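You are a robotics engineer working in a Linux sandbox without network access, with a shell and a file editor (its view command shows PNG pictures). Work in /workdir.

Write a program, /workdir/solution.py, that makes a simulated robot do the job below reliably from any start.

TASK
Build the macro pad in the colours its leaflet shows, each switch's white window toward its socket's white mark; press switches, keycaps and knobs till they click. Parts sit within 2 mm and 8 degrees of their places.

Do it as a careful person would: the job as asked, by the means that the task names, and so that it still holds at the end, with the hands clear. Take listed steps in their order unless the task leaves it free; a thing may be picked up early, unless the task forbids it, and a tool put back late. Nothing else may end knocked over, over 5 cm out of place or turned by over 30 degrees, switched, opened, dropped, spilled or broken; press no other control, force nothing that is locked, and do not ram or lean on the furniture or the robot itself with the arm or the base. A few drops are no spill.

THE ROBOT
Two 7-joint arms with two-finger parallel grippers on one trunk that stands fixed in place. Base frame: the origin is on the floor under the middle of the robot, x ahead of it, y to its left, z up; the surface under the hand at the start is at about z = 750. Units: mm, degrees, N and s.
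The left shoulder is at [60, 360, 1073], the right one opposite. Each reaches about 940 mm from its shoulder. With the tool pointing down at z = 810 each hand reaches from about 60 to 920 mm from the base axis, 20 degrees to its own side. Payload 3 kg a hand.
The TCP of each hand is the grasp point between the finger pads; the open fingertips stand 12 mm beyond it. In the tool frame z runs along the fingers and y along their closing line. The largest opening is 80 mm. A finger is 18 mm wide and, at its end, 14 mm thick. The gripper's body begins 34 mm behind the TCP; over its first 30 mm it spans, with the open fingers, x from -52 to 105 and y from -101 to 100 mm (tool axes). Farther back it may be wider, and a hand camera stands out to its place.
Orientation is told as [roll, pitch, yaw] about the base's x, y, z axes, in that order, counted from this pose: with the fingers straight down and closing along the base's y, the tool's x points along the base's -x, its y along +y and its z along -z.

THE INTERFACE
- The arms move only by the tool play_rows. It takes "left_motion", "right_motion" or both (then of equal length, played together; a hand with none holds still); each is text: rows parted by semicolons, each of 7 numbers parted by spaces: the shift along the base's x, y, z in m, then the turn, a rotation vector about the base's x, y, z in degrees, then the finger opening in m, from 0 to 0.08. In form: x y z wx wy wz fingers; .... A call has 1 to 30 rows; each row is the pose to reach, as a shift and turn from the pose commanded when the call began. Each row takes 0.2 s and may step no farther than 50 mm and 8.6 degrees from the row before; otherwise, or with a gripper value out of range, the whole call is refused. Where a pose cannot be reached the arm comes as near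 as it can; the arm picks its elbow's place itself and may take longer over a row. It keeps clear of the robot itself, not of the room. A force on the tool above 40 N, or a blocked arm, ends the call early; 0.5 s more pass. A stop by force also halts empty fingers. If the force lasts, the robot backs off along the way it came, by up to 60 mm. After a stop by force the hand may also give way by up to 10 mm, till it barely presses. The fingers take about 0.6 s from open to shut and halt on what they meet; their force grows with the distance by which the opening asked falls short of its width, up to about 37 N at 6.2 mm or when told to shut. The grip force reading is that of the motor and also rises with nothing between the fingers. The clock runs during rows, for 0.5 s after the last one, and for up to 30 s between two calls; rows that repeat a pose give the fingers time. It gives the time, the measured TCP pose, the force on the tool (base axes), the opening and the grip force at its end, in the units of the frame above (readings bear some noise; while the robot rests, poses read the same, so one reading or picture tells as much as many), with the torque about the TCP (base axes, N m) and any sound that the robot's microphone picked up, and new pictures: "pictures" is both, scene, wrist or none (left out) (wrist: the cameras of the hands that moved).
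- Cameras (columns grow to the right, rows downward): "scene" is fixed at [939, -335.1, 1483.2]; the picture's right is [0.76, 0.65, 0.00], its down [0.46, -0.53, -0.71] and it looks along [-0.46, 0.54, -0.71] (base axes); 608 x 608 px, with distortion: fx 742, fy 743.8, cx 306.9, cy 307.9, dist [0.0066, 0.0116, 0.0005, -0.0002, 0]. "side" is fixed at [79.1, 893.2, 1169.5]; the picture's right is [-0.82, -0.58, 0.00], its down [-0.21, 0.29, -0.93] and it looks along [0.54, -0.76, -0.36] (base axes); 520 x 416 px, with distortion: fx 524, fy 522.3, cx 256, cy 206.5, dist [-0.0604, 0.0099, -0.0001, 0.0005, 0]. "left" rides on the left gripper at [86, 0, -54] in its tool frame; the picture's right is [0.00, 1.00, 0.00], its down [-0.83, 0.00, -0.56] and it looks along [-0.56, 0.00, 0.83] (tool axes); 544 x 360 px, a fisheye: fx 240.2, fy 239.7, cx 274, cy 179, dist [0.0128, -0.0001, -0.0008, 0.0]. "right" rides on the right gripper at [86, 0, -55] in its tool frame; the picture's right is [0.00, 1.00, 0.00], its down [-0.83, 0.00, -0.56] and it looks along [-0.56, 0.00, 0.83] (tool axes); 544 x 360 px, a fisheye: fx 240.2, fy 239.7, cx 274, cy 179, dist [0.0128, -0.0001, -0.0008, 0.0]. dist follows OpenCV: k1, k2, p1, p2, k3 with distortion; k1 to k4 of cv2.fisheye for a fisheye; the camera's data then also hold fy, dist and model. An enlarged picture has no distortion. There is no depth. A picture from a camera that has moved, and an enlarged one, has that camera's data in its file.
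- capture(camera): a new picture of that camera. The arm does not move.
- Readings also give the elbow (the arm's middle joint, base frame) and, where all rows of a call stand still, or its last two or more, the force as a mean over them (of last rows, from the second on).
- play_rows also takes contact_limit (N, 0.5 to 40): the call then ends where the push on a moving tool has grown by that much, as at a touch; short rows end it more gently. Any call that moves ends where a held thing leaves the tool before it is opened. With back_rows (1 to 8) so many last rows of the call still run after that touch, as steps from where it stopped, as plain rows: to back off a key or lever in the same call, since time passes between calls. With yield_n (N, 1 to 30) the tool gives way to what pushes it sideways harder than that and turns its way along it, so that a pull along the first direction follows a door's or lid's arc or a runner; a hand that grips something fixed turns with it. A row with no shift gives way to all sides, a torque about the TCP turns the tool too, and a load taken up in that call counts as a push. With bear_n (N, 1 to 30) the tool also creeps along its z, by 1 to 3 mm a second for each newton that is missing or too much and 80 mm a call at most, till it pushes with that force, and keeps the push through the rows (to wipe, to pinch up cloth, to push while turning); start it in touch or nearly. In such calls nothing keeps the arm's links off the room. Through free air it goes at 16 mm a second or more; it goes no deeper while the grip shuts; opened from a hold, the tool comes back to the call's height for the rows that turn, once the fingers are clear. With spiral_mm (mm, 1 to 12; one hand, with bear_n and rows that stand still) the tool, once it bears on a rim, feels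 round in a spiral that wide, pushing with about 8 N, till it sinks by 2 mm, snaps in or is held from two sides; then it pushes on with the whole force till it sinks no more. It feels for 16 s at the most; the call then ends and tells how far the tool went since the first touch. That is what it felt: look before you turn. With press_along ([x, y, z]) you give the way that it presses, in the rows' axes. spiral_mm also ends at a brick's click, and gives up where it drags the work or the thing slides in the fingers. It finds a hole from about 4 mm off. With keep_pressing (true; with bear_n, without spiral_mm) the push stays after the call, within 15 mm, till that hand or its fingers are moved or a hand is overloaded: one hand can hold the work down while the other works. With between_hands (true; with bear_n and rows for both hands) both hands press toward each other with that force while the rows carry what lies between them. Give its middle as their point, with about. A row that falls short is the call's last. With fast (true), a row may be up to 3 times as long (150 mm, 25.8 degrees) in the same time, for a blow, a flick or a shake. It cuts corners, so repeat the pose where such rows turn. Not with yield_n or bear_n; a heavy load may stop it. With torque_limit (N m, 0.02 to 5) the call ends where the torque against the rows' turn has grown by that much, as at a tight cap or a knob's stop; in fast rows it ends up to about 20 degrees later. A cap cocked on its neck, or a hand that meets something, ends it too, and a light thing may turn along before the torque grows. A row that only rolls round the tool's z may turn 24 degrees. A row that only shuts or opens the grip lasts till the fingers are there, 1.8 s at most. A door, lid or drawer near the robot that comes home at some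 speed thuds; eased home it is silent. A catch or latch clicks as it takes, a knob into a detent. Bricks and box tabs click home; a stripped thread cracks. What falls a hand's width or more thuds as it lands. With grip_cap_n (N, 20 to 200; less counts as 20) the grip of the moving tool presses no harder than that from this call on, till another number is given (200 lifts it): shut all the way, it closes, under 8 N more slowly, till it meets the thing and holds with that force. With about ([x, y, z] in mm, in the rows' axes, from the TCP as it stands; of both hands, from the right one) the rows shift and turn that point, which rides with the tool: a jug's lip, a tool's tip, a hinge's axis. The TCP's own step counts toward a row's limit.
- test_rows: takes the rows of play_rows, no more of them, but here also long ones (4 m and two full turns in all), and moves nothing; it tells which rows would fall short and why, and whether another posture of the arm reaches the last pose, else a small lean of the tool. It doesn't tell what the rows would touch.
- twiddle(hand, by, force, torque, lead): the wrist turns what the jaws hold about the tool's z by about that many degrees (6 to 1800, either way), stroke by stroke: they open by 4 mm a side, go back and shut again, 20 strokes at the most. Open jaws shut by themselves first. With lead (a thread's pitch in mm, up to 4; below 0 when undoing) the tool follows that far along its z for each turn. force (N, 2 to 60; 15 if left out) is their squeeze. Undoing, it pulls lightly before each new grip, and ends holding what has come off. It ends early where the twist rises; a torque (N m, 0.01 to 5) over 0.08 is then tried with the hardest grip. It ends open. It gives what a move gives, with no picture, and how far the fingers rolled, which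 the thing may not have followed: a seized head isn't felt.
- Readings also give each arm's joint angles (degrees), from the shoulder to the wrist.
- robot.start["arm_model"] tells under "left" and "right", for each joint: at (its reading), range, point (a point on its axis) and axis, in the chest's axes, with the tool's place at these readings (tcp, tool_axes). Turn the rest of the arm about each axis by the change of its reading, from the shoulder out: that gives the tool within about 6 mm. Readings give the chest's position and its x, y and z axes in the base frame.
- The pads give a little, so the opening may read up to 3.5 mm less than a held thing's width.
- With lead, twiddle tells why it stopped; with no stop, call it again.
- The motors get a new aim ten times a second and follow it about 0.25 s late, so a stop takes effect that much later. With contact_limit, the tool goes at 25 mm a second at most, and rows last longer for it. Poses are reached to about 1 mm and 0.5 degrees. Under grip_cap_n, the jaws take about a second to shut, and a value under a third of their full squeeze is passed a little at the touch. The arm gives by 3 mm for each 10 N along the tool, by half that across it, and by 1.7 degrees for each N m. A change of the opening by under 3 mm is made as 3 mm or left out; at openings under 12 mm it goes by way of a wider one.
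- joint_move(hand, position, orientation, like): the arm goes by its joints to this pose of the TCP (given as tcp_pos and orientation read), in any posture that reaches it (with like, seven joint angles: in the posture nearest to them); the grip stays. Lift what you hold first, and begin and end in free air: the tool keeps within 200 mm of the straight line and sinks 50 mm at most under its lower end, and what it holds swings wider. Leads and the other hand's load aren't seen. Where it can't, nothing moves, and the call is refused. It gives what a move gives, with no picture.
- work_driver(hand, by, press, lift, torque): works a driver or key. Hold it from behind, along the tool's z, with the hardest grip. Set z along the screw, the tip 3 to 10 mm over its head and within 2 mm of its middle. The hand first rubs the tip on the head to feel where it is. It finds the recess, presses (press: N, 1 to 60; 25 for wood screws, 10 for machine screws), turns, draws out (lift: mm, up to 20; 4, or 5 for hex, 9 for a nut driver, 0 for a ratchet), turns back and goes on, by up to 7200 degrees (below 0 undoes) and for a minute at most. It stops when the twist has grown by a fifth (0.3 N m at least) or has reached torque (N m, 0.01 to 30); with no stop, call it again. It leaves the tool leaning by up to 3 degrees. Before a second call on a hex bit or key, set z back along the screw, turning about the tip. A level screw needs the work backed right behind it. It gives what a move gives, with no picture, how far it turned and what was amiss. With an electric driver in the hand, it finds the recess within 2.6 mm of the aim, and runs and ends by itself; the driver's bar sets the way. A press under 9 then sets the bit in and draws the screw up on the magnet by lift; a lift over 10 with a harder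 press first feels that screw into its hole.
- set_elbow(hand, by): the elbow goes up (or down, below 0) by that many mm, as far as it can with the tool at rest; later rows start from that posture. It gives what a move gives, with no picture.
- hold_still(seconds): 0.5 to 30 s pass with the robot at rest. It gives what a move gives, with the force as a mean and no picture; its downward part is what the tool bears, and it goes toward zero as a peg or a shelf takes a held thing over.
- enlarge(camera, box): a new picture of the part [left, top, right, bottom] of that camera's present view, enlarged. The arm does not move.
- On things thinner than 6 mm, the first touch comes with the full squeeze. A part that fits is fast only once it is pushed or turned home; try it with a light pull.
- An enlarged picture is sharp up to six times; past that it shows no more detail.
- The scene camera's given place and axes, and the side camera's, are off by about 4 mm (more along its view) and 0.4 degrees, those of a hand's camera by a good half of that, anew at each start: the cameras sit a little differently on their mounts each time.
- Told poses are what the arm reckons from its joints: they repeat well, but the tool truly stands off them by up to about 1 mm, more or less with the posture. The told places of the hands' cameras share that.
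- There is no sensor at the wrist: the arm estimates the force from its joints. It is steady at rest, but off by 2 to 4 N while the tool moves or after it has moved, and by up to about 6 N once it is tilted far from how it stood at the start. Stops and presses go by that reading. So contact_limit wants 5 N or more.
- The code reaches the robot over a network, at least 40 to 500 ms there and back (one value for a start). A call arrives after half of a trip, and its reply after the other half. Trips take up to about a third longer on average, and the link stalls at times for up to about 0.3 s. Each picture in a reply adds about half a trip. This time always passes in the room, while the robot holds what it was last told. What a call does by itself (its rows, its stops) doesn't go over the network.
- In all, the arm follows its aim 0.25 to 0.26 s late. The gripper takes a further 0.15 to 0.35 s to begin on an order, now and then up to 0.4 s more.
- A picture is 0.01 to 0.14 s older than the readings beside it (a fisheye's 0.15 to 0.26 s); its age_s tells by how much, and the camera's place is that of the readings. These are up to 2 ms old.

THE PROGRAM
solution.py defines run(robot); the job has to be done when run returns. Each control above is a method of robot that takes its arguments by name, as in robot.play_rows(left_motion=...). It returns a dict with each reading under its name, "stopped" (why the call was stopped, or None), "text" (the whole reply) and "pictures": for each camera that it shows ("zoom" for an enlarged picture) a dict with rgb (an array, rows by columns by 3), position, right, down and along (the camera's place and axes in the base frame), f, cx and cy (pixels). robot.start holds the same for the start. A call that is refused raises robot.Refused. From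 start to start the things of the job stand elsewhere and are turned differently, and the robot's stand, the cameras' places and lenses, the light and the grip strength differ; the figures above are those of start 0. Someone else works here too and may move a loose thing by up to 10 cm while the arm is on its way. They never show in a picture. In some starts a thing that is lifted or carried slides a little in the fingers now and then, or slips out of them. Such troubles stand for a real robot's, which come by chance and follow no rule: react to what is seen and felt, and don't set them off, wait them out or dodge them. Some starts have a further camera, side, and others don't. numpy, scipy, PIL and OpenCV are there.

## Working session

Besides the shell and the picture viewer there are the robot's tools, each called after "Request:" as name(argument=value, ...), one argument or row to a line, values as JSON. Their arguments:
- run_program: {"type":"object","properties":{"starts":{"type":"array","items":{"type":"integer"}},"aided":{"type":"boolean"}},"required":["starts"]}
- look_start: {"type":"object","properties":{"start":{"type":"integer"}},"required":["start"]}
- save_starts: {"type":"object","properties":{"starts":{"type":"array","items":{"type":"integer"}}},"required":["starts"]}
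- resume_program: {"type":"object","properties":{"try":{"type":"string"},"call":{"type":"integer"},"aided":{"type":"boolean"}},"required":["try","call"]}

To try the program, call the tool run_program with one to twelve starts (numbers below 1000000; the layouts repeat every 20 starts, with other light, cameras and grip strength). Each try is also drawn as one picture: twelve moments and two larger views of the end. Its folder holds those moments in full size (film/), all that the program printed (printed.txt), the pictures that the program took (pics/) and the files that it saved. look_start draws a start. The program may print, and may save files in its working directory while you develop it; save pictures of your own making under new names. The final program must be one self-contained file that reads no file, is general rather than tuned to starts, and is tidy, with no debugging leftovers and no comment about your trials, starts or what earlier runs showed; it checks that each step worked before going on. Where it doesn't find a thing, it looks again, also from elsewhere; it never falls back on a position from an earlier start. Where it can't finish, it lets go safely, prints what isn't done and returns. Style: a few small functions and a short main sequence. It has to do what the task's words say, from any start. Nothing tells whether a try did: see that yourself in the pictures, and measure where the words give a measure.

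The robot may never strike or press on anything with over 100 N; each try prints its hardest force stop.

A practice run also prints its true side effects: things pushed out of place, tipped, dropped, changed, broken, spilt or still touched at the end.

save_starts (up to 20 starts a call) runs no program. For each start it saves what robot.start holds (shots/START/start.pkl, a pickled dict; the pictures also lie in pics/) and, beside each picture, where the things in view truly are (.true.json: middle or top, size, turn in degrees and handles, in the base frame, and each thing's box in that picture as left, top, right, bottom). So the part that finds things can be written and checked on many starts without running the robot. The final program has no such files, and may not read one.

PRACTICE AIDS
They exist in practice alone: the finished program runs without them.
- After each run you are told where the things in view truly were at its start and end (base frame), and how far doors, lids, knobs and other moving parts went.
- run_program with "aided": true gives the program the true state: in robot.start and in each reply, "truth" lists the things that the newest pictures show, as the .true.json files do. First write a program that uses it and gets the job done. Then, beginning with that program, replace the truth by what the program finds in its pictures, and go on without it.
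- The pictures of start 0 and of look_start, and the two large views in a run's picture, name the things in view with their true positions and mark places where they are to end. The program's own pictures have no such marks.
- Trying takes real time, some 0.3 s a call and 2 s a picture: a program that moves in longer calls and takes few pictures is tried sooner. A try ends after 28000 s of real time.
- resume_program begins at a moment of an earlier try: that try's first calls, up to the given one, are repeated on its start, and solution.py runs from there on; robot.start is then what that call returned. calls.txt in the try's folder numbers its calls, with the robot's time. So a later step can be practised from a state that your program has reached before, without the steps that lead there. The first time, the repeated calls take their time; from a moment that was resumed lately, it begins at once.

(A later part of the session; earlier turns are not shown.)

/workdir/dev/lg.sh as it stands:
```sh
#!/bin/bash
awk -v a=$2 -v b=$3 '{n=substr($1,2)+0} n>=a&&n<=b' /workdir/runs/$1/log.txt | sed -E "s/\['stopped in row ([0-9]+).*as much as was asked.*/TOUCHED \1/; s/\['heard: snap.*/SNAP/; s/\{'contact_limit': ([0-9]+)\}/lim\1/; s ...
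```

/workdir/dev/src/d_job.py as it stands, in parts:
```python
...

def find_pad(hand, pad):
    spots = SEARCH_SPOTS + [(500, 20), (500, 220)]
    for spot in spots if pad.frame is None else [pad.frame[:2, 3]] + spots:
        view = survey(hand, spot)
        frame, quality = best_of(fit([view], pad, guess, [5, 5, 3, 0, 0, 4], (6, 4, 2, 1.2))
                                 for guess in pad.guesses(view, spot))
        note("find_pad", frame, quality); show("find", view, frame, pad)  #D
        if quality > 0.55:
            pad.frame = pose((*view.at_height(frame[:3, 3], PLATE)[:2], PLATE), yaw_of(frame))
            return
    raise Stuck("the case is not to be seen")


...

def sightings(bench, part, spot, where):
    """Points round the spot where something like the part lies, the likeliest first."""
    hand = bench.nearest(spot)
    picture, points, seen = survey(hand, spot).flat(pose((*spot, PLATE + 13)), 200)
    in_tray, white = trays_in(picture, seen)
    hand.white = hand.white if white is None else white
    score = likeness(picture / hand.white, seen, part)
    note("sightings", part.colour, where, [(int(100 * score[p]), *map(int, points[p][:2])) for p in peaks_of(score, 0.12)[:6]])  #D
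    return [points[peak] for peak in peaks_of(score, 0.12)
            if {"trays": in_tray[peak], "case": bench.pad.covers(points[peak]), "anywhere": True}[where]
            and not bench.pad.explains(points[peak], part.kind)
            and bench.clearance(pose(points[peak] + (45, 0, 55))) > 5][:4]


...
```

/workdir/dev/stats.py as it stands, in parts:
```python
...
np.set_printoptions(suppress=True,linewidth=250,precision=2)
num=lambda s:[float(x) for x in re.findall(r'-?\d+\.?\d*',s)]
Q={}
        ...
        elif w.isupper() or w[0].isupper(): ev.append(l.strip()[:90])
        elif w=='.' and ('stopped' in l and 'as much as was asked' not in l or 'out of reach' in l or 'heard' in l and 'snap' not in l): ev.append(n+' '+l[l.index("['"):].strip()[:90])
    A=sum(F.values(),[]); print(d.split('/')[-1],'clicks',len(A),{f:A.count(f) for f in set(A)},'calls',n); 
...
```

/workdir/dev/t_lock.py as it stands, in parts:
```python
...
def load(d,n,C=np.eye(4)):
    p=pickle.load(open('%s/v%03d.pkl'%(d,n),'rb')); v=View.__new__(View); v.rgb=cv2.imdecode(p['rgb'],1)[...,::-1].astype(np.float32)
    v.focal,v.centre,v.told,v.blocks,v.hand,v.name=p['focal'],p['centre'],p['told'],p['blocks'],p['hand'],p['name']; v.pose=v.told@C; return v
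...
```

View /workdir/dev/m.png

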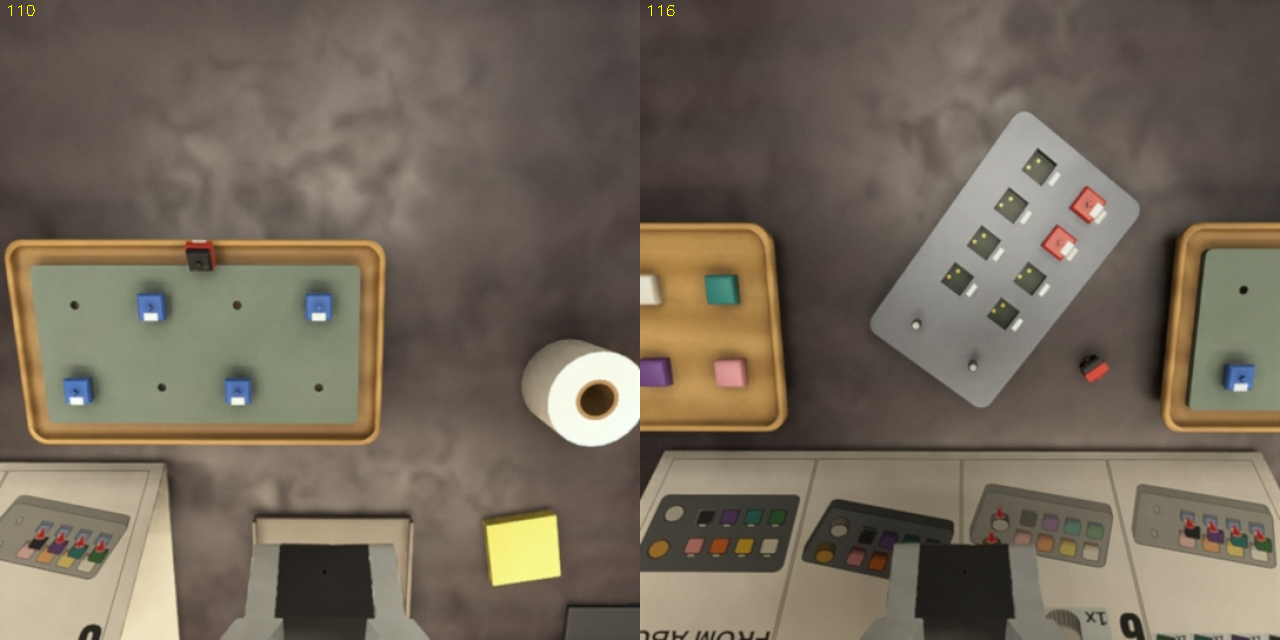

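Request:
run_program(
  starts=[1,3,7,10],
  aided=true,
)

```text
start 1: the program ran to its end; ended at 3241 s after 1968 calls; force stops 0; side effects: calculator was pressed out of turn; calculator was pressed out of turn; picture: runs/021_start1/film.png
truly, at the start (base frame, mm): macro pad case middle [513.0, 109.0, 767.0], turned 112.0 degrees; red key switch middle [571.0, 430.0, 788.0], turned -90.0 degrees; white keycap middle [519.0, -86.0, 779.0], turned -90.0 degrees; red key switch middle [519.0, 380.0, 788.0], turned -90.0 degrees; yellow keycap middle [571.0, -135.0, 779.0], turned -90.0 degrees; red key switch middle [571.0, 330.0, 788.0], turned -90.0 degrees; orange keycap middle [519.0, -184.0, 779.0], turned -90.0 degrees; red key switch middle [519.0, 280.0, 788.0], turned -90.0 degrees; pink keycap middle [571.0, -37.0, 779.0], turned -90.0 degrees; blue key switch middle [519.0, 430.0, 788.0], turned -90.0 degrees; green keycap middle [571.0, -184.0, 779.0], turned -90.0 degrees; blue key switch middle [571.0, 380.0, 788.0], turned -90.0 degrees; teal keycap middle [519.0, -37.0, 779.0], turned -90.0 degrees; blue key switch middle [519.0, 330.0, 788.0], turned -90.0 degrees; purple keycap middle [571.0, -86.0, 779.0], turned -90.0 degrees; blue key switch middle [571.0, 280.0, 788.0], turned -90.0 degrees
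truly, at the end (base frame, mm): macro pad case middle [453.0, 82.0, 767.0], turned 113.0 degrees; red key switch middle [439.0, 70.0, 774.0], turned 114.0 degrees; white keycap middle [460.0, 20.0, 784.0], turned 24.0 degrees; red key switch middle [547.0, 236.0, 758.0], turned 7.0 degrees; yellow keycap middle [450.0, 45.0, 784.0], turned 113.0 degrees; red key switch middle [460.0, 20.0, 774.0], turned 113.0 degrees; orange keycap middle [439.0, 70.0, 784.0], turned -157.0 degrees; red key switch middle [450.0, 45.0, 774.0], turned 114.0 degrees; pink keycap middle [572.0, -38.0, 779.0], turned -90.0 degrees; blue key switch middle [493.0, 34.0, 774.0], turned 114.0 degrees; green keycap middle [516.0, -1.0, 755.0], turned -8.0 degrees; blue key switch middle [461.0, 109.0, 774.0], turned 113.0 degrees; teal keycap middle [483.0, 59.0, 784.0], turned 23.0 degrees; blue key switch middle [472.0, 84.0, 774.0], turned 113.0 degrees; purple keycap middle [472.0, 84.0, 784.0], turned -67.0 degrees; blue key switch middle [483.0, 59.0, 774.0], turned 113.0 degrees
FAILED the red switch could not be picked up
FAILED the green keycap could not be picked up
The macro pad is built.

start 3: the program ran to its end; ended at 3295 s after 2036 calls; force stops 1, the hardest at 40 N; side effects: none; picture: runs/021_start3/film.png
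truly, at the start (base frame, mm): macro pad case middle [580.0, 100.0, 767.0], turned 79.0 degrees; red key switch middle [621.0, 430.0, 788.0], turned -90.0 degrees; white keycap middle [575.0, -104.0, 779.0], turned -89.0 degrees; red key switch middle [569.0, 380.0, 788.0], turned -90.0 degrees; yellow keycap middle [627.0, -153.0, 779.0], turned -89.0 degrees; red key switch middle [621.0, 330.0, 788.0], turned -90.0 degrees; orange keycap middle [576.0, -202.0, 779.0], turned -89.0 degrees; red key switch middle [569.0, 280.0, 788.0], turned -90.0 degrees; pink keycap middle [626.0, -55.0, 779.0], turned -89.0 degrees; blue key switch middle [569.0, 430.0, 788.0], turned -90.0 degrees; green keycap middle [628.0, -202.0, 779.0], turned -89.0 degrees; blue key switch middle [621.0, 380.0, 788.0], turned -90.0 degrees; teal keycap middle [574.0, -55.0, 779.0], turned -89.0 degrees; blue key switch middle [569.0, 330.0, 788.0], turned -90.0 degrees; purple keycap middle [627.0, -104.0, 779.0], turned -89.0 degrees; blue key switch middle [621.0, 280.0, 788.0], turned -90.0 degrees
truly, at the end (base frame, mm): macro pad case middle [580.0, 100.0, 767.0], turned 79.0 degrees; red key switch middle [551.0, 45.0, 774.0], turned 79.0 degrees; white keycap middle [551.0, 45.0, 784.0], turned -11.0 degrees; red key switch middle [556.0, 71.0, 774.0], turned 79.0 degrees; yellow keycap middle [556.0, 71.0, 784.0], turned -100.0 degrees; red key switch middle [561.0, 98.0, 774.0], turned 79.0 degrees; orange keycap middle [561.0, 98.0, 784.0], turned -101.0 degrees; red key switch middle [566.0, 124.0, 774.0], turned 79.0 degrees; pink keycap middle [672.0, 26.0, 759.0], turned -89.0 degrees; blue key switch middle [602.0, 118.0, 774.0], turned 79.0 degrees; green keycap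 middle [586.0, 38.0, 784.0], turned 80.0 degrees; blue key switch middle [586.0, 38.0, 774.0], turned 79.0 degrees; teal keycap middle [574.0, -59.0, 779.0], turned -84.0 degrees; blue key switch middle [596.0, 91.0, 774.0], turned 79.0 degrees; purple keycap middle [596.0, 91.0, 784.0], turned -11.0 degrees; blue key switch middle [591.0, 65.0, 774.0], turned 79.0 degrees
FAILED the pink keycap could not be picked up
FAILED the teal keycap could not be picked up
The macro pad is built.

start 7: the program ran to its end; ended at 4046 s after 2168 calls; force stops 3, the hardest at 48 N; side effects: none; picture: runs/021_start7/film.png
truly, at the start (base frame, mm): macro pad case middle [507.0, 134.0, 767.0], turned -37.0 degrees; red key switch middle [571.0, 430.0, 788.0], turned -90.0 degrees; white keycap middle [519.0, -86.0, 779.0], turned -90.0 degrees; red key switch middle [519.0, 380.0, 788.0], turned -90.0 degrees; yellow keycap middle [571.0, -135.0, 779.0], turned -90.0 degrees; red key switch middle [571.0, 330.0, 788.0], turned -90.0 degrees; orange keycap middle [519.0, -184.0, 779.0], turned -90.0 degrees; red key switch middle [519.0, 280.0, 788.0], turned -90.0 degrees; pink keycap middle [571.0, -37.0, 779.0], turned -90.0 degrees; blue key switch middle [519.0, 430.0, 788.0], turned -90.0 degrees; green keycap middle [571.0, -184.0, 779.0], turned -90.0 degrees; blue key switch middle [571.0, 380.0, 788.0], turned -90.0 degrees; teal keycap middle [519.0, -37.0, 779.0], turned -90.0 degrees; blue key switch middle [519.0, 330.0, 788.0], turned -90.0 degrees; purple keycap middle [571.0, -86.0, 779.0], turned -90.0 degrees; blue key switch middle [571.0, 280.0, 788.0], turned -90.0 degrees
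truly, at the end (base frame, mm): macro pad case middle [416.0, 70.0, 767.0], turned -66.0 degrees; red key switch middle [419.0, 108.0, 774.0], turned -66.0 degrees; white keycap middle [408.0, 132.0, 784.0], turned 24.0 degrees; red key switch middle [408.0, 132.0, 774.0], turned -66.0 degrees; yellow keycap middle [419.0, 108.0, 784.0], turned 24.0 degrees; red key switch middle [430.0, 83.0, 774.0], turned -66.0 degrees; orange keycap middle [430.0, 83.0, 784.0], turned -66.0 degrees; red key switch middle [441.0, 58.0, 774.0], turned -66.0 degrees; pink keycap middle [546.0, -13.0, 779.0], turned -86.0 degrees; blue key switch middle [397.0, 68.0, 774.0], turned -66.0 degrees; green keycap middle [584.0, -182.0, 779.0], turned -86.0 degrees; blue key switch middle [6.0, 189.0, 54.0], turned 145.0 degrees; teal keycap middle [386.0, 93.0, 784.0], turned -66.0 degrees; blue key switch middle [342.0, 97.0, 758.0], turned 95.0 degrees; purple keycap middle [397.0, 68.0, 784.0], turned 24.0 degrees; blue key switch middle [386.0, 93.0, 774.0], turned -66.0 degrees
FAILED the blue switch could not be fitted
FAILED the blue switch could not be picked up
FAILED the pink keycap could not be picked up
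The macro pad is built.

start 10: the program ran to its end; ended at 1601 s after 1010 calls; force stops 0; side effects: none; picture: runs/021_start10/film.png
truly, at the start (base frame, mm): macro pad case middle [462.0, 126.0, 767.0], turned -61.0 degrees; red key switch middle [572.0, 436.0, 788.0], turned -90.0 degrees; white keycap middle [519.0, -86.0, 779.0], turned -90.0 degrees; red key switch middle [520.0, 386.0, 788.0], turned -90.0 degrees; yellow keycap middle [571.0, -135.0, 779.0], turned -90.0 degrees; red key switch middle [571.0, 336.0, 788.0], turned -90.0 degrees; orange keycap middle [519.0, -184.0, 779.0], turned -90.0 degrees; red key switch middle [519.0, 286.0, 788.0], turned -90.0 degrees; pink keycap middle [571.0, -37.0, 779.0], turned -90.0 degrees; blue key switch middle [520.0, 436.0, 788.0], turned -90.0 degrees; green keycap middle [571.0, -184.0, 779.0], turned -90.0 degrees; blue key switch middle [572.0, 386.0, 788.0], turned -90.0 degrees; teal keycap middle [519.0, -37.0, 779.0], turned -90.0 degrees; blue key switch middle [519.0, 336.0, 788.0], turned -90.0 degrees; purple keycap middle [571.0, -86.0, 779.0], turned -90.0 degrees; blue key switch middle [571.0, 286.0, 788.0], turned -90.0 degrees
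truly, at the end (base frame, mm): macro pad case middle [462.0, 127.0, 767.0], turned -62.0 degrees; red key switch middle [517.0, 8.0, 758.0], turned -86.0 degrees; white keycap middle [450.0, 188.0, 784.0], turned -152.0 degrees; red key switch middle [450.0, 188.0, 774.0], turned -62.0 degrees; yellow keycap middle [462.0, 164.0, 784.0], turned 28.0 degrees; red key switch middle [462.0, 164.0, 774.0], turned -62.0 degrees; orange keycap middle [475.0, 140.0, 784.0], turned 28.0 degrees; red key switch middle [475.0, 140.0, 774.0], turned -61.0 degrees; pink keycap middle [571.0, -37.0, 779.0], turned -90.0 degrees; blue key switch middle [431.0, 147.0, 774.0], turned -61.0 degrees; green keycap middle [418.0, 171.0, 784.0], turned -61.0 degrees; blue key switch middle [361.0, 13.0, 758.0], turned -100.0 degrees; teal keycap middle [431.0, 147.0, 784.0], turned -62.0 degrees; blue key switch middle [418.0, 171.0, 774.0], turned -62.0 degrees; purple keycap middle [571.0, -86.0, 779.0], turned -90.0 degrees; blue key switch middle [457.0, 99.0, 774.0], turned -62.0 degrees
FAILED the case is not to be seen
FAILED the blue switch could not be fitted
The macro pad is built.
```

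```bash
cd /workdir && cat > dev/rec.py <<'EOF'
import sys,re
# rec.py RUN from to : condensed recovery log
a,b=int(sys.argv[2]),int(sys.argv[3]); out=[]
num=lambda s:[float(x) for x in re.findall(r'-?\d+\.?\d*',s)]
for l in open('/workdir/runs/%s/log.txt'%sys.argv[1]):
    w=l.split(); n=int(w[0][1:])
    if not a<=n<=b: continue
    k=w[1]; v=num(l.split(None,2)[2]) if len(w)>2 else []
    if k=='=====': out.append('\n#%d = %s%s'%(n,w[2],w[3][:2]))
    elif k=='LOSE' or k=='DROP': out.append(k)
    elif k=='sightings': out.append('s'+w[3][0]+str(len(re.findall(r'\(',l))))
    elif k in('rough','fine'): out.append('%s%d(%d,%d,%d)'%(k[0],100*v[6],*v[:3]))
    elif k=='LYING': out.append('#%d L%d(%d,%d,%d)t%d'%(n,100*v[6],*v[:3],v[7]))
    elif k=='TURN': out.append('TURN p%d>%d'%(v[4],v[6]))
    elif k=='TRUTH': out.append('T'+''.join('(%d,%d,%d)t%d'%tuple(num(x)[:4]) for x in re.findall(r"\[\d[^)]*\)",l)))
    elif k in('BLOCKED','MISSED'): out.append('%s%.1f'%(k,v[0]))
    elif k=='FAILED': out.append('FAILED')
    elif k=='TOUCH': out.append('t%.1f'%v[0])
    elif k=='PRESS' and 'True' in l: out.append('CLICK')
    elif k=='SITS': out.append('SITS%.1f,%d'%(v[2],100*v[6]))
    elif k=='find_pad' and v[6]<.7: out.append('pad%d'%(100*v[6]))
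    elif k=='.' and ('stopped' in l and 'as much as was asked' not in l or 'out of reach' in l or 'heard' in l and 'snap' not in l): out.append('!#%d %s'%(n,l[l.index("['")+2:].strip()[:28]))
txt=' '.join(out).split('\n')
for t in txt:
    if not re.fullmatch(r'#\d+ = \w+ st\d r\d+\S+ f\d+\S+ t-?[\d.]+ CLICK ?',t): print(t[:int(sys.argv[4]) if len(sys.argv)>4 else 700])
EOF
python dev/rec.py 021_start10 0 3000; python dev/rec.py 021_start1 0 3000
```

```text
#46 = redsw st3 r88(572,437,786) f82(572,437,788) LOSE 
#61 = redsw sc2 st2 r87(572,336,786) f77(572,336,787) t2.5 t2.3 CLICK 
#117 = redsw st4 st3 sa3 sa3 sa1 r66(497,213,742) #136 L70(495,213,757)t30 BLOCKED16.8 BLOCKED16.8 BLOCKED17.2 TURN p0>-5 T r74(341,3,752) f56(340,3,756) #181 L66(341,2,756)t34 TURN p26>-7 T(341,-2,759)t179 r76(340,-2,756) f61(340,-2,756) LOSE 
#206 = redsw sc3 st3 st3 sa3 sa3 sa0 sa0 sa3 sa3 r92(462,164,772) f86(462,164,773) pad13 pad26 pad19 pad13 pad15 pad18 !#257 stopped in row 5 (left hand) FAILED 
#258 = bluesw st4 r87(572,287,786) f82(572,287,787) LOSE 
#274 = bluesw sc1 st4 r86(520,337,786) f88(519,337,786) t1.9 CLICK 
#302 = bluesw st4 r84(572,387,785) f82(571,387,787) LOSE 
#317 = bluesw sc3 st3 r87(520,437,786) f83(519,437,787) t2.5 CLICK 
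#346 = bluesw st1 r54(501,299,788) st3 sa1 r56(500,297,791) #362 L80(503,297,789)t90 TURN p0>52 T r52(339,16,756) #380 L68(341,15,757)t92 TURN p-33>52 T(340,7,759)t1 r86(340,7,758) f84(340,7,759) LOSE 
#404 = bluesw sc4 st0 st3 sa0 sa3 r59(490,217,743) #424 L68(485,215,758)t92 TURN p0>52 T r57(341,6,759) #444 L71(340,4,758)t36 TURN p0>36 T(355,24,759)t0(340,10,759)t0 r88(341,10,758) f70(341,10,758) BLOCKED8.4 #471 L67(340,9,760)t3 BLOCKED3.3 BLOCKED3.6 TURN p0>-2 T(358,24,759)t0(339,4,759)t0 r95(340,5,758) f89(339,5,759) !#508 left hand out of reach, appr !#510 left hand out of reach, appr !#512 left hand out of reach, appr !#513 left hand out of reach, appr !#514 left hand out of reach, appr t6.6 !#516 left hand out of reach, appr !#518 left hand out of reach, appr !#520 left hand out of reach, appr !#521 left hand out of reach, appr t6.0 !#524 left hand out of reach, appr !#526 left hand
#543 = bluesw sc4 st0 st3 r64(515,-36,790) sa0 sa2 sa0 sa0 sa4 r94(340,4,758) f89(340,4,758) !#577 left hand out of reach, appr !#579 left hand out of reach, appr !#581 left hand out of reach, appr !#582 left hand out of reach, appr !#583 left hand out of reach, appr t9.0 !#585 left hand out of reach, appr !#587 left hand out of reach, appr !#589 left hand out of reach, appr !#590 left hand out of reach, appr t5.7 !#593 left hand out of reach, appr !#595 left hand out of reach, appr !#597 left hand out of reach, appr !#598 left hand out of reach, appr t5.8 !#601 left hand out of reach, appr !#603 left hand out of reach, appr !#605 left hand out of reach, appr !#606 left hand out of reach, ap
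#612 = bluesw sc4 st0 st2 sa0 sa2 sa0 sa0 sa4 r92(340,4,758) f91(340,4,759) !#645 left hand out of reach, appr !#647 left hand out of reach, appr !#649 left hand out of reach, appr !#650 left hand out of reach, appr !#651 left hand out of reach, appr t9.2 !#653 left hand out of reach, appr !#655 left hand out of reach, appr !#657 left hand out of reach, appr !#658 left hand out of reach, appr t5.5 !#661 left hand out of reach, appr !#663 left hand out of reach, appr !#665 left hand out of reach, appr !#666 left hand out of reach, appr t5.4 !#669 left hand out of reach, appr !#671 left hand out of reach, appr !#673 left hand out of reach, appr !#674 left hand out of reach, appr t5.5 FAILED 
#680 = bluesw st0 st2 sa0 sa2 sa0 sa0 sa5 r95(341,4,758) f93(340,4,759) LOSE 
#708 = bluesw sc4 st0 st3 sa0 sa3 r51(376,-31,752) #728 L56(374,-30,758)t83 BLOCKED12.6 TURN p51>-33 T r85(340,-8,758) f86(340,-8,759) t1.6 CLICK 
#822 = orangeke st2 r92(518,-184,776) f68(519,-183,773) LOSE 
#835 = orangeke sc1 st1 st2 sa1 r95(496,-7,781) f87(496,-8,781) t2.6 t2.8 t2.6 CLICK 

#33 = redsw st4 r86(519,380,786) f89(519,380,786) LOSE 
#46 = redsw sc2 st3 r89(571,330,786) f90(571,330,785) t2.3 CLICK 
#124 = redsw st0 st3 sa0 sa3 sa0 sa0 sa4 r54(535,232,782) #148 L45(546,235,759)t151 T(547,236,758)t146 sa0 sa0 
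#153 = redsw sc4 st0 st3 sa0 sa3 sa0 sa0 sa3 sa0 sa0 
#179 = redsw sc4 st0 st3 sa0 sa3 sa0 sa0 sa3 sa0 sa0 
#205 = redsw sc4 st0 st3 sa0 sa3 sa0 sa0 sa3 sa0 sa0 FAILED 
#255 = bluesw st3 r86(571,380,785) f89(571,380,786) LOSE 
#271 = bluesw sc2 st3 r85(519,330,786) f80(519,330,786) BLOCKED13.2 r88(572,280,785) f87(571,280,786) t2.5 t2.3 CLICK 
#313 = bluesw st2 r84(519,330,786) f85(519,330,786) BLOCKED13.1 r50(551,335,755) st2 sa2 r85(519,330,786) f87(519,330,786) BLOCKED13.0 #344 L64(519,329,786)t3 TURN p0>2 T(539,336,789)t90 r92(339,-48,758) f84(339,-49,757) t1.2 CLICK 
#377 = bluesw st1 r50(542,335,778) st3 sa1 r50(541,335,781) #393 L67(539,334,789)t90 TURN p0>52 T r50(340,-32,750) #414 L68(339,-33,758)t89 TURN p-33>52 T(340,-43,759)t0 r94(340,-43,758) f92(340,-43,758) t0.8 CLICK 
#477 = yellowke st1 r94(570,-134,774) f89(570,-134,774) LOSE 
#492 = yellowke sc1 st4 r75(520,-20,775) r60(517,-232,788) st2 r71(524,-19,765) sa3 r72(520,-20,776) #520 L72(520,-20,784)t173 TURN p0>52 T r72(340,-57,752) #539 L79(340,-56,761)t172 TURN p-33>52 T(340,-61,759)t92 r43(345,-65,745) #560 L75(340,-56,759)t93 TURN p-33>52 T(340,-56,755)t0 r92(339,-56,750) f89(339,-56,749) t1.4 CLICK 
#593 = orangeke st2 r91(518,-183,773) f88(518,-184,773) LOSE 
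#606 = orangeke sc1 st1 r92(516,-79,774) f89(516,-79,773) t0.8 CLICK 
#634 = greenke st1 r94(570,-183,773) f91(570,-183,772) LOSE 
#647 = greenke sc1 st1 st3 sa1 sa3 r85(522,0,734) #672 L52(518,-4,755)t56 T(516,-1,755)t180 sa0 sa1 sa1 r55(490,2,782) #688 L53(515,-3,756)t57 T(516,-1,755)t180 sa0 sa0 
#693 = greenke sc1 st1 st2 sa1 sa2 r81(522,0,734) #718 L49(516,-3,755)t51 T(516,-1,755)t180 sa0 sa1 sa1 r53(491,3,782) #734 L54(518,2,766)t90 T(516,-1,755)t180 sa0 sa0 
#739 = greenke sc1 st1 st3 sa1 sa2 r80(520,0,739) #764 L49(519,2,764)t81 T(516,-1,755)t180 sa0 sa1 sa1 r49(491,3,781) #780 L53(518,2,766)t90 T(516,-1,755)t180 sa0 sa0 FAILED 
#785 = tealke st0 st1 sa0 sa1 sa0 sa0 sa1 r47(344,-90,748) !#811 left hand out of reach, appr #812 L70(339,-92,759)t92 TURN p-33>52 T(337,-45,755)t0 r89(336,-45,751) f74(337,-45,749) t1.2 CLICK 
#847 = purpleke st1 r94(570,-85,773) f87(570,-85,773) LOSE 
#863 = purpleke sc1 st2 r95(559,-64,773) f92(560,-64,772) t1.6 CLICK 
#917 = goldkn st4 r78(518,-232,775) f68(518,-232,773) LOSE 
#932 = goldkn sc3 st1 st6 sa1 r73(459,-41,753) f59(460,-41,750) BLOCKED29.7 #961 L56(461,-41,749)t1 TURN p0>0 T r63(337,-50,753) #983 L59(339,-51,749)t2 TURN p8>10 T r64(339,-46,751) #1004 L64(339,-47,749)t1 TURN p9>9 T r53(337,-47,756) #1025 L62(340,-47,749)t1 TURN p8>10 T r60(339,-47,751) #1045 L55(340,-48,749)t3 T sa5 sa0 sa3 sa3 r68(338,-47,753) f64(339,-47,750) t0.9 CLICK 
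#1075 = silverkn st6 r81(570,-233,775) f65(570,-233,773) LOSE 
#1091 = silverkn sc6 r45(493,9,736) #1104 L61(475,14,788)t78 MISSED15.6 MISSED15.6 MISSED15.6 MISSED15.6 MISSED15.3 T r38(425,90,783) #1154 L42(437,86,788)t130 T r40(446,6,774) #1162 L53(452,15,783)t44 T r44(503,36,738) #1170 L48(477,14,781)t51 T st6 st6 r48(578,-36,748) r28(560,249,748) r44(550,234,732) sa6 r41(581,-444,745) #1195 L47(571,-440,756)t81 T r24(711,-265,760) #1203 L43(703,-250,773)t53 T r25(716,-279,733) #1211 L46(698,-272,761)t43 T r39(621,-435,784) #1219 L41(626,-446,762)t61 T sa6 r47(488,7,771) #1230 L66(484,0,782)t84 BLOCKED11.5 BLOCKED11.1 BLOCKED11.2 BLOCKED10.9 BLOCKED11.0 T r44(425,91,784) #1273 L43(435,98,779)t43 T r36(547,236,746) #1281 L44(552,226,758)t82 T r39(444,6
#1554 = silverkn sc6 r55(495,6,757) #1569 L59(494,6,788)t104 MISSED15.6 MISSED15.6 MISSED15.6 MISSED15.6 MISSED15.0 T r32(425,92,779) #1620 L44(428,93,780)t39 T r32(444,7,774) #1628 L53(453,12,782)t45 T r45(496,35,751) #1636 L54(464,14,780)t89 T st6 st6 r50(579,-37,746) r47(545,235,735) r42(554,234,722) r32(583,249,736) sa6 r48(559,-442,755) #1663 L48(568,-438,760)t99 T r38(582,-444,746) #1671 L47(587,-434,759)t90 T r47(537,-442,758) #1679 L45(543,-437,773)t117 T r33(710,-263,765) #1687 L43(709,-253,756)t49 T sa6 r48(501,1,757) #1698 L75(497,10,783)t122 BLOCKED6.0 TURN p0>-33 T r51(348,-55,726) #1726 L48(344,-51,771)t117 T r35(435,94,728) #1734 L43(430,94,783)t45 T r32(444,7,776) #1742 L55(4
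```

```bash
cd /workdir && dev/lg.sh 021_start10 498 516 330 | cut -c1-330; python dev/rec.py 021_start3 0 3000 600; python dev/rec.py 021_start7 0 3000 600
```

```text
#498. l [340.1 4.7 824.0|r-0.2 p-0.2 y-90.5] err [-0.13 -0.43  0.  ] gap 40.3 F [3.2, -1.0, -0.5]  
#499. l [340.2 5.5 808.2|r-0.2 p-0.2 y-90.5] err [-0.03  0.37  0.  ] gap 40.3 F [2.1, -2.2, 1.3] lim10 
#500 fine [339.76 5.07 759.62|r0.0 p0.0 y89.0] 0.89
#501. l [340.2 5.3 782.2|r-0.2 p-0.2 y-91.0] err [ 0.44  0.23 -0.52] gap 18.2 F [2.2, -0.3, 2.3] lim10 
#502. l [339.3 5.1 783.2|r-0.2 p-0.2 y-91.0] err [-0.02  0.25 -0.05] gap 18.2 F [3.1, 0.2, 0.7]  
#503. l [339.8 5.0 782.8|r-0.2 p-0.2 y-91.0] err [0.02 0.18 0.03] gap 18.2 F [2.5, -0.6, 1.1]  
#504. l [339.9 5.1 770.2|r-0.2 p-0.2 y-91.0] err [0.12 0.28 0.1 ] gap 18.2 F [2.5, -1.2, 0.4] lim7 
#505. l [339.8 5.1 770.2|r-0.2 p-0.2 y-91.0] err [0.02 0.28 0.1 ] gap 14.3 F [2.6, -1.4, 0.3]  
#505 held [-0.01 -0.0 -10.58|r-0.2 p-0.2 y180.0] 14.3
#506. l [340.3 5.2 823.9|r-0.2 p-0.2 y-91.0] err [ 0.52  0.38 -0.1 ] gap 14.3 F [3.3, 0.3, -0.9]  
#507. l [392.0 64.3 825.6|r-0.2 p-0.2 y-166.1] err [ 0.19  0.13 -0.04] gap 14.3 F [1.7, -1.5, -0.5]  
#508. l [440.0 119.0 829.2|r-1.2 p-0.5 y122.4] err [-3.84 -4.51  1.92] gap 14.3 F [2.3, -3.0, 0.5]  ['left hand out of reach, approached as far as the arm can: row 10 (row 10: joint 3, 7 at its end (1 is at the s']
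#509 track [461.34 127.33 771.38|r0.0 p0.0 y-61.9] 0.9
#510. l [439.2 119.9 821.4|r-1.9 p-0.8 y121.6] err [-3.43 -4.26 25.15] gap 14.3 F [1.5, -0.5, 2.2] lim10 ['left hand out of reach, approached as far as the arm can: row 3 (row 3: joint 3, 7 at its end (1 is at the sho']
#511 in hand [-0.22 -0.14 -0.75|r0.0 p-0.5 y0.0] 0.7 14.3
#512. l [439.2 121.0 821.3|r-2.0 p-1.3 y121.1] err [-3.69 -2.95 -0.1 ] gap 14.3 F [2.8, -0.6, 2.0]  ['left hand out of reach, approached as far as the arm can: row 2 (row 2: joint 3, 7 at its end (1 is at the sho']
#513. l [439.2 120.9 822.4|r-2.0 p-1.3 y120.6] err [-3.69 -3.05  1.  ] gap 14.3 F [1.9, -0.8, -1.4]  ['left hand out of reach, approached as far as the arm can: row 1 (row 1: joint 3, 7 at its end (1 is at the sho']
#514. l [438.9 120.3 789.6|r-3.0 p-1.9 y121.0] err [-0.3 -0.6  9.6] gap 14.3 F [2.1, -1.6, -0.1] lim7 ['left hand out of reach, approached as far as the arm can: row 19 (row 19: joint 3, 7 at its end (1 is at the s']
#514 TOUCH switch 6.6 [-1.29 5.24 6.61|r-3.0 p-1.4 y2.9] 14.3
#515. l [438.5 120.1 823.7|r-3.2 p-2.2 y121.1] err [-0.4 -0.2 -0.3] gap 14.3 F [2.3, -0.4, 0.0]  
#516. l [439.5 121.2 825.9|r-2.0 p-1.5 y120.1] err [-3.39 -2.75 -0.8 ] gap 14.3 F [2.2, -1.2, -0.6]  ['left hand out of reach, approached as far as the arm can: row 1 (row 1: joint 3, 7 at its end (1 is at the sho']

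#50 = redsw st3 r86(569,380,786) f84(568,380,786) LOSE 
#64 = redsw sc3 r86(559,113,780) f89(559,112,780) t1.2 CLICK 
#113 = redsw st1 r85(569,280,785) f87(568,280,786) LOSE 
#128 = redsw sc4 st2 st4 sa2 r54(491,85,736) #146 L79(484,88,757)t75 TURN p0>-33 T r60(370,52,755) #169 L73(370,54,757)t37 TURN p28>-9 T(370,48,759)t0 r91(370,49,758) f88(370,48,758) t1.6 CLICK 
#231 = bluesw st3 r85(569,430,786) f82(568,430,786) LOSE 
#245 = bluesw sc2 st3 r84(621,280,786) f84(620,280,786) t1.1 CLICK 
#299 = bluesw st1 r55(569,407,790) st3 sa1 r57(574,406,766) #316 L76(570,405,789)t75 TURN p0>52 T r48(369,65,753) #334 L82(369,64,758)t89 TURN p-33>52 T(370,58,759)t0 r86(370,58,758) f89(370,58,758) t1.5 CLICK 
#415 = orangeke st3 r91(576,-203,774) f89(576,-203,773) LOSE 
#429 = orangeke sc2 st2 r57(574,-252,789) st2 sa2 r95(555,11,750) f73(555,11,750) t2.1 CLICK 
#466 = pinkke st1 r80(627,-55,774) f75(627,-55,774) LOSE 
#482 = pinkke sc5 st2 st6 sa2 sa6 sa4 sa3 sa1 !#508 left hand out of reach, appr r63(242,205,730) !#510 left hand out of reach, appr !#512 left hand out of reach, appr !#514 left hand out of reach, appr #515 L62(187,195,766)t141 !#516 left hand out of reach, appr !#517 left hand out of reach, appr !#518 left hand out of reach, appr !#519 left hand out of reach, appr !#520 left hand out of reach, appr T sa1 !#523 left hand out of reach, appr r59(220,409,774) !#525 left hand out of reach, appr !#527 left hand out of reach, appr !#529 left hand out of reach, appr #530 L68(210,424,807)t88 !#531 le
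#584 = pinkke sc5 st2 st4 sa2 sa4 sa2 sa4 sa4 r80(571,126,754) #617 L53(570,126,766)t36 T !#618 left hand out of reach, appr r56(222,200,773) !#620 left hand out of reach, appr !#622 left hand out of reach, appr !#624 left hand out of reach, appr #625 L59(184,193,748)t85 !#626 left hand out of reach, appr !#627 left hand out of reach, appr !#628 left hand out of reach, appr !#629 left hand out of reach, appr !#630 left hand out of reach, appr !#631 left hand out of reach, appr !#632 left hand out of reach, appr T r69(243,197,746) !#635 left hand out of reach, appr f53(242,197,749) !#639 left h
#767 = pinkke !#768 right hand out of reach, app !#769 left hand out of reach, appr !#772 left hand out of reach, appr sc2 st2 st6 sa2 sa5 r56(543,250,764) #793 L59(535,248,774)t57 BLOCKED8.6 BLOCKED8.6 BLOCKED8.2 BLOCKED8.5 BLOCKED8.6 T sa3 sa4 sa1 !#840 left hand out of reach, appr r64(225,200,778) !#842 left hand out of reach, appr !#844 left hand out of reach, appr !#846 left hand out of reach, appr #847 L60(222,192,766)t74 !#848 left hand out of reach, appr !#849 left hand out of reach, appr !#850 left hand out of reach, appr !#851 left hand out of reach, appr !#852 left hand out of reach
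#892 = greenke !#893 right hand out of reach, app st1 r92(628,-202,774) f85(628,-202,774) LOSE 
#907 = greenke sc2 st0 st2 sa0 sa2 r69(623,-20,760) f53(628,-20,752) #937 L60(625,-23,760)t74 !#943 stopped in row 4 (right hand BLOCKED15.6 BLOCKED10.1 BLOCKED20.5 BLOCKED9.5 BLOCKED3.9 T(625,-12,759)t92 sa0 sa2 r51(611,-20,793) #981 L74(625,-6,760)t96 BLOCKED5.5 TURN p0>52 T r89(368,43,752) f87(369,43,749) t2.1 CLICK 
#1023 = tealke st1 r94(573,-57,775) f94(573,-57,775) BLOCKED8.2 st3 r93(573,-57,775) f90(573,-57,775) BLOCKED8.1 sa1 r94(573,-57,775) f91(573,-57,775) BLOCKED8.3 #1066 L85(573,-57,774)t4 BLOCKED9.2 BLOCKED8.9 BLOCKED8.9 BLOCKED5.7 BLOCKED5.7 T(573,-58,779)t0 sa3 r93(573,-57,775) f90(573,-57,774) BLOCKED8.3 #1111 L88(573,-57,774)t2 BLOCKED8.6 BLOCKED8.8 BLOCKED8.8 BLOCKED5.5 BLOCKED5.5 T(574,-58,779)t0 sa0 sa1 r94(573,-57,775) f91(573,-57,774) BLOCKED8.1 #1159 L82(573,-57,774)t0 BLOCKED8.5 BLOCKED8.5 BLOCKED8.3 BLOCKED5.3 BLOCKED5.3 T(574,-58,779)t0 sa0 sa0 sa0 
#1200 = tealke sc3 st1 r94(573,-57,775) f91(573,-57,774) BLOCKED8.4 st3 r92(573,-57,775) f90(573,-57,774) BLOCKED8.2 sa1 r94(573,-57,774) f92(573,-57,774) BLOCKED8.4 #1250 L91(573,-57,774)t1 BLOCKED8.8 BLOCKED8.7 BLOCKED8.5 BLOCKED5.8 BLOCKED5.3 T(574,-58,779)t0 sa3 r93(573,-57,774) f91(573,-57,774) BLOCKED8.7 #1303 L86(573,-57,774)t2 BLOCKED8.9 BLOCKED8.9 BLOCKED8.7 BLOCKED5.8 BLOCKED5.6 T(574,-58,779)t0 sa0 sa1 r94(574,-57,775) f84(573,-57,775) BLOCKED7.8 #1359 L89(573,-57,774)t0 BLOCKED8.4 BLOCKED8.4 BLOCKED8.5 BLOCKED5.1 BLOCKED5.2 T(574,-58,779)t0 sa0 sa0 sa0 
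#1402 = tealke sc3 st1 r93(573,-57,774) f92(574,-57,774) BLOCKED8.2 st3 r93(573,-57,775) f90(574,-57,774) BLOCKED8.5 sa1 r94(574,-57,775) f85(574,-57,774) BLOCKED8.1 #1450 L88(574,-57,774)t1 BLOCKED8.7 BLOCKED8.8 BLOCKED9.0 BLOCKED5.5 BLOCKED5.7 T(574,-58,779)t0 sa3 r93(573,-57,775) f90(573,-57,774) BLOCKED8.4 #1501 L88(574,-57,774)t2 BLOCKED8.6 BLOCKED8.6 BLOCKED8.4 BLOCKED5.5 BLOCKED5.4 T(574,-58,779)t0 sa0 sa2 r93(574,-57,774) f91(574,-57,775) BLOCKED8.0 #1553 L85(574,-58,774)t3 BLOCKED8.7 BLOCKED8.7 BLOCKED8.9 BLOCKED5.6 BLOCKED5.6 T(574,-58,779)t0 sa0 sa0 sa0 
#1593 = tealke sc3 st1 r94(573,-58,775) f90(574,-58,774) BLOCKED8.5 st2 r93(573,-58,774) f81(573,-58,774) BLOCKED8.7 sa1 r94(574,-57,775) f91(574,-57,775) BLOCKED8.2 #1644 L88(574,-57,774)t0 BLOCKED8.5 BLOCKED8.7 BLOCKED8.7 BLOCKED5.5 BLOCKED5.3 T(574,-59,779)t0 sa3 r94(574,-58,775) f91(574,-58,774) BLOCKED8.4 #1695 L91(574,-57,774)t2 BLOCKED8.7 BLOCKED9.0 BLOCKED8.7 BLOCKED5.6 BLOCKED5.5 T(574,-59,779)t0 sa0 sa2 r94(574,-57,775) f79(574,-57,775) BLOCKED7.8 #1745 L90(574,-57,774)t0 BLOCKED8.7 BLOCKED8.4 BLOCKED8.3 BLOCKED5.5 BLOCKED5.4 T(574,-59,779)t0 sa0 sa0 sa0 FAILED 
#1784 = purpleke st2 r94(644,-62,774) f80(644,-62,775) LOSE 
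#1797 = purpleke sc3 r74(607,69,778) f50(607,69,779) #1814 L83(606,69,777)t19 BLOCKED2.1 BLOCKED10.9 BLOCKED11.2 BLOCKED10.5 BLOCKED11.3 T(609,69,781)t19 st2 st3 sa2 r71(609,69,777) f52(608,69,779) #1867 L82(607,69,776)t18 BLOCKED2.3 TURN p0>-17 T r93(368,50,751) f91(369,50,750) t1.6 CLICK 
#1939 = goldkn st1 r79(572,-132,776) f76(573,-131,775) LOSE 
#1956 = goldkn sc5 st1 r46(578,-31,746) st3 r79(570,-32,783) f75(570,-32,781) t1.1 CLICK 
#1989 = silverkn st6 r86(622,-130,776) f70(623,-130,774) LOSE 
#2006 = silverkn sc6 r74(615,73,775) f72(615,73,773) t0.5 CLICK

#71 = redsw st2 r87(571,329,785) f90(571,329,786) !#89 stopped in row 10 (left hand t1.4 CLICK 
#119 = bluesw st4 r88(571,379,785) f90(571,379,786) LOSE 
#134 = bluesw sc2 r53(445,155,777) #146 L74(447,154,776)t88 T(448,155,777)t89 st3 r82(519,429,785) f80(519,429,786) t22.4 t22.2 t22.1 t22.1 t21.9 t22.3 t22.2 t22.0 t22.0 t22.0 t21.7 t21.8 t21.5 t21.6 t21.6 t22.1 t22.0 t21.8 t21.9 t21.7 
#259 = bluesw sc3 r48(444,155,780) #272 L50(447,154,775)t97 T(448,155,776)t90 st3 r86(571,279,785) f87(571,279,786) t22.6 t22.6 t22.4 t22.5 t22.4 t21.7 t21.3 t21.6 t21.4 t21.3 t21.9 t22.0 t21.2 t21.8 t21.7 t21.5 t21.6 t21.1 t21.6 t21.2 
#378 = bluesw sc3 r56(442,155,786) #391 L75(447,155,776)t89 T(448,156,776)t90 st4 r84(519,329,785) f88(519,329,786) t22.6 t22.7 t22.6 t22.5 t22.5 t22.1 t21.8 t21.6 t21.6 t21.4 t22.3 t22.3 t22.4 t22.3 t20.9 t21.7 t21.5 t21.7 t20.6 t21.5 FAILED 
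#529 = bluesw st4 r84(520,329,785) f85(519,329,786) LOSE 
#543 = bluesw sc3 r50(444,155,784) #555 L75(469,139,772)t0 TURN p0>0 !#564 stopped in row 7 (left hand) !#565 heard: thud', 'stopped in ro T r23(331,55,796) #575 L32(362,72,798)t91 T st2 r82(520,429,786) f86(519,429,786) t0.8 CLICK 
#602 = bluesw st1 r63(535,314,778) st2 sa1 r54(535,315,777) #618 L73(530,314,789)t91 TURN p0>-33 T r50(340,43,750) #637 L75(337,44,757)t89 BLOCKED3.9 TURN p0>-33 T(338,49,758)t75 r54(337,49,755) #664 L81(338,50,757)t75 BLOCKED5.0 TURN p0>-33 T(340,52,758)t38 r55(340,49,755) #689 L63(339,52,758)t41 TURN p30>-11 T(340,48,759)t1 r91(339,47,758) f91(339,47,757) LOSE 
#714 = bluesw sc3 st0 st2 sa0 sa2 sa0 sa1 r63(513,-36,789) #740 L62(521,-35,776)t36 MISSED17.0 MISSED17.0 MISSED17.0 MISSED17.0 MISSED17.0 T sa4 r50(332,59,748) #794 L69(328,59,757)t78 BLOCKED12.8 BLOCKED13.5 TURN p0>52 T(342,97,758)t75 r34(344,56,775) #832 L31(331,71,796)t135 T r65(515,-35,788) #841 L62(519,-34,780)t22 MISSED16.6 MISSED16.6 MISSED16.6 MISSED16.6 MISSED16.6 T sa0 sa0 
#892 = bluesw sc4 st0 st2 sa0 sa2 sa0 sa1 r68(513,-33,790) f54(513,-33,791) #920 L62(517,-29,781)t35 BLOCKED4.5 BLOCKED4.2 BLOCKED4.7 BLOCKED4.0 BLOCKED4.5 T sa2 sa0 sa0 
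#960 = bluesw sc4 st0 st2 sa0 sa2 sa0 sa1 r71(515,-33,790) f55(515,-33,790) #988 L63(519,-31,781)t24 MISSED16.6 MISSED16.6 MISSED16.6 MISSED16.6 MISSED16.3 T sa2 sa0 sa0 FAILED 
#1061 = yellowke st1 r91(570,-131,774) f82(570,-131,774) LOSE 
#1074 = yellowke sc1 r69(439,69,784) f59(441,69,777) #1089 L80(441,66,778)t35 TURN p0>35 T r91(337,58,751) f82(338,58,749) t1.1 CLICK 
#1151 = pinkke st3 r91(570,-33,775) f88(570,-33,774) LOSE 
#1165 = pinkke sc2 st3 r86(545,-18,774) f68(555,-16,751) !#1181 stopped in row 4 (right hand BLOCKED28.3 st3 r75(551,-11,765) f66(549,-11,772) BLOCKED6.9 sa3 r74(551,-11,766) f76(547,-11,774) BLOCKED5.8 #1215 L64(554,-9,775)t82 BLOCKED2.3 BLOCKED2.5 BLOCKED9.4 BLOCKED9.5 BLOCKED2.3 T(548,-12,779)t0 r78(447,58,751) f46(442,59,768) #1263 L45(437,63,774)t84 T sa4 r80(552,-12,762) f85(547,-12,774) BLOCKED5.5 #1282 L66(554,-10,776)t82 MISSED21.8 MISSED21.5 MISSED21.5 MISSED21.5 MISSED21.5 T(547,-13,779)t0 r71(446,59,759) f47(441,60,768) #1336 L44(439,59,772)t44 T sa3 sa4 r84(545,-13,775) f86(546,-1
#1450 = pinkke sc2 st2 r86(550,-12,765) f69(548,-12,773) BLOCKED6.7 st4 r86(546,-12,775) f81(546,-13,774) BLOCKED5.5 sa2 r83(551,-12,764) f66(548,-12,772) BLOCKED7.3 #1498 L70(548,-12,774)t20 BLOCKED6.1 BLOCKED6.3 BLOCKED6.0 BLOCKED6.0 BLOCKED5.8 T(547,-13,779)t0 r75(448,58,751) f47(442,59,768) #1546 L44(437,61,775)t47 T sa4 r86(546,-13,774) f69(547,-13,773) BLOCKED6.2 #1565 L66(545,-12,776)t42 BLOCKED6.0 BLOCKED6.0 BLOCKED6.2 BLOCKED5.8 BLOCKED5.8 T(547,-13,779)t0 r71(447,58,754) f48(442,59,768) #1608 L45(446,58,775)t84 T sa3 sa4 r63(548,-12,771) #1621 L69(553,-9,778)t84 BLOCKED6.6 BLOCKED6.8
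#1768 = pinkke sc5 st2 r92(545,-12,775) f90(545,-12,774) BLOCKED5.6 st5 r84(545,-12,774) f80(545,-12,775) BLOCKED5.2 sa2 r90(545,-12,775) f84(545,-12,775) BLOCKED5.0 #1816 L75(552,-11,776)t82 BLOCKED8.2 MISSED21.5 BLOCKED7.9 BLOCKED8.1 BLOCKED7.8 T(546,-13,779)t0 r80(448,58,752) f51(450,58,744) #1870 L48(441,57,770)t81 T sa5 r85(545,-13,775) f79(545,-12,774) BLOCKED5.5 #1889 L72(544,-12,776)t42 BLOCKED5.5 BLOCKED5.4 BLOCKED5.4 BLOCKED5.4 BLOCKED5.3 T(546,-13,779)t0 r49(603,251,760) #1934 L46(604,255,791)t124 T r54(494,251,763) #1942 L46(503,243,777)t82 T sa4 sa5 r89(545,-12,774) f67(547,-12,77
#2137 = silverkn st6 r54(527,-135,767) r73(585,-223,776) f74(586,-223,775) t1.1 CLICK
```

```bash
cd /workdir/dev && near(){ ls ../runs/$1/v*.pkl | sed 's/.*\/v//; s/.pkl//' | sort -n | awk -v n=$2 '$1+0<=n{a=$1} END{print a}'; }; grep -E "^#(2[0-4][0-9]) sightings" ../runs/021_start10/log.txt | cut -c1-150; grep -E "^#(48[0-9]|49[0-9]|50[0-9]) sightings" ../runs/021_start3/log.txt | cut -c1-170; python - <<'EOF'
import pickle,cv2,numpy as np,glob
def last(run,n): return max(k for k in (int(f.split('/v')[-1][:-4]) for f in glob.glob('../runs/%s/v*.pkl'%run)) if k<=n)
ims=[]
for run,n in (('021_start10',211),('021_start3',487),('021_start3',1029),('021_start7',1470),('021_start1',144),('021_start1',668)):
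    k=last(run,n); im=cv2.resize(cv2.imdecode(pickle.load(open('../runs/%s/v%03d.pkl'%(run,k),'rb'))['rgb'],1),(420,420),interpolation=cv2.INTER_AREA); cv2.putText(im,run[4:]+' %d'%k,(5,15),0,.5,(0,255,255)); ims.append(im)
cv2.imwrite('m.png',np.vstack([np.hstack(ims[:3]),np.hstack(ims[3:])]))
EOF
```

```text
#211 sightings red case [(56, 446, 184), (47, 459, 160), (29, 471, 138)]
#213 sightings red trays [(51, 446, 189), (35, 459, 166), (28, 471, 142)]
#215 sightings red trays [(40, 449, 185), (26, 462, 162), (15, 474, 139)]
#217 sightings red anywhere [(53, 446, 189), (38, 459, 166), (29, 471, 142)]
#219 sightings red anywhere [(39, 449, 185), (26, 462, 162), (15, 474, 140)]
#221 sightings red anywhere []
#224 sightings red anywhere []
#227 sightings red anywhere [(51, 458, 158), (51, 470, 135), (45, 446, 181)]
#229 sightings red anywhere [(33, 444, 190), (31, 456, 168), (28, 469, 145)]
#487 sightings pink case [(59, 663, 31), (39, 737, 265), (26, 659, 284), (25, 659, 267), (18, 744, -68)]
#490 sightings pink trays [(68, 667, 21), (33, 753, 61)]
#493 sightings pink trays [(59, 662, 32), (41, 740, 265), (23, 658, 257), (23, 658, 268), (23, 659, 287), (21, 745, -69)]
#496 sightings pink anywhere [(67, 666, 21), (33, 752, 61)]
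#499 sightings pink anywhere [(59, 662, 32), (40, 740, 265), (23, 659, 287), (23, 658, 255), (22, 659, 269), (12, 745, -69)]
#501 sightings pink anywhere [(36, 740, 238), (27, 658, 269), (26, 658, 315), (24, 658, 299)]
#504 sightings pink anywhere [(73, 664, 15), (19, 658, -18), (19, 659, -5)]
#507 sightings pink anywhere [(16, 205, 206)]
```

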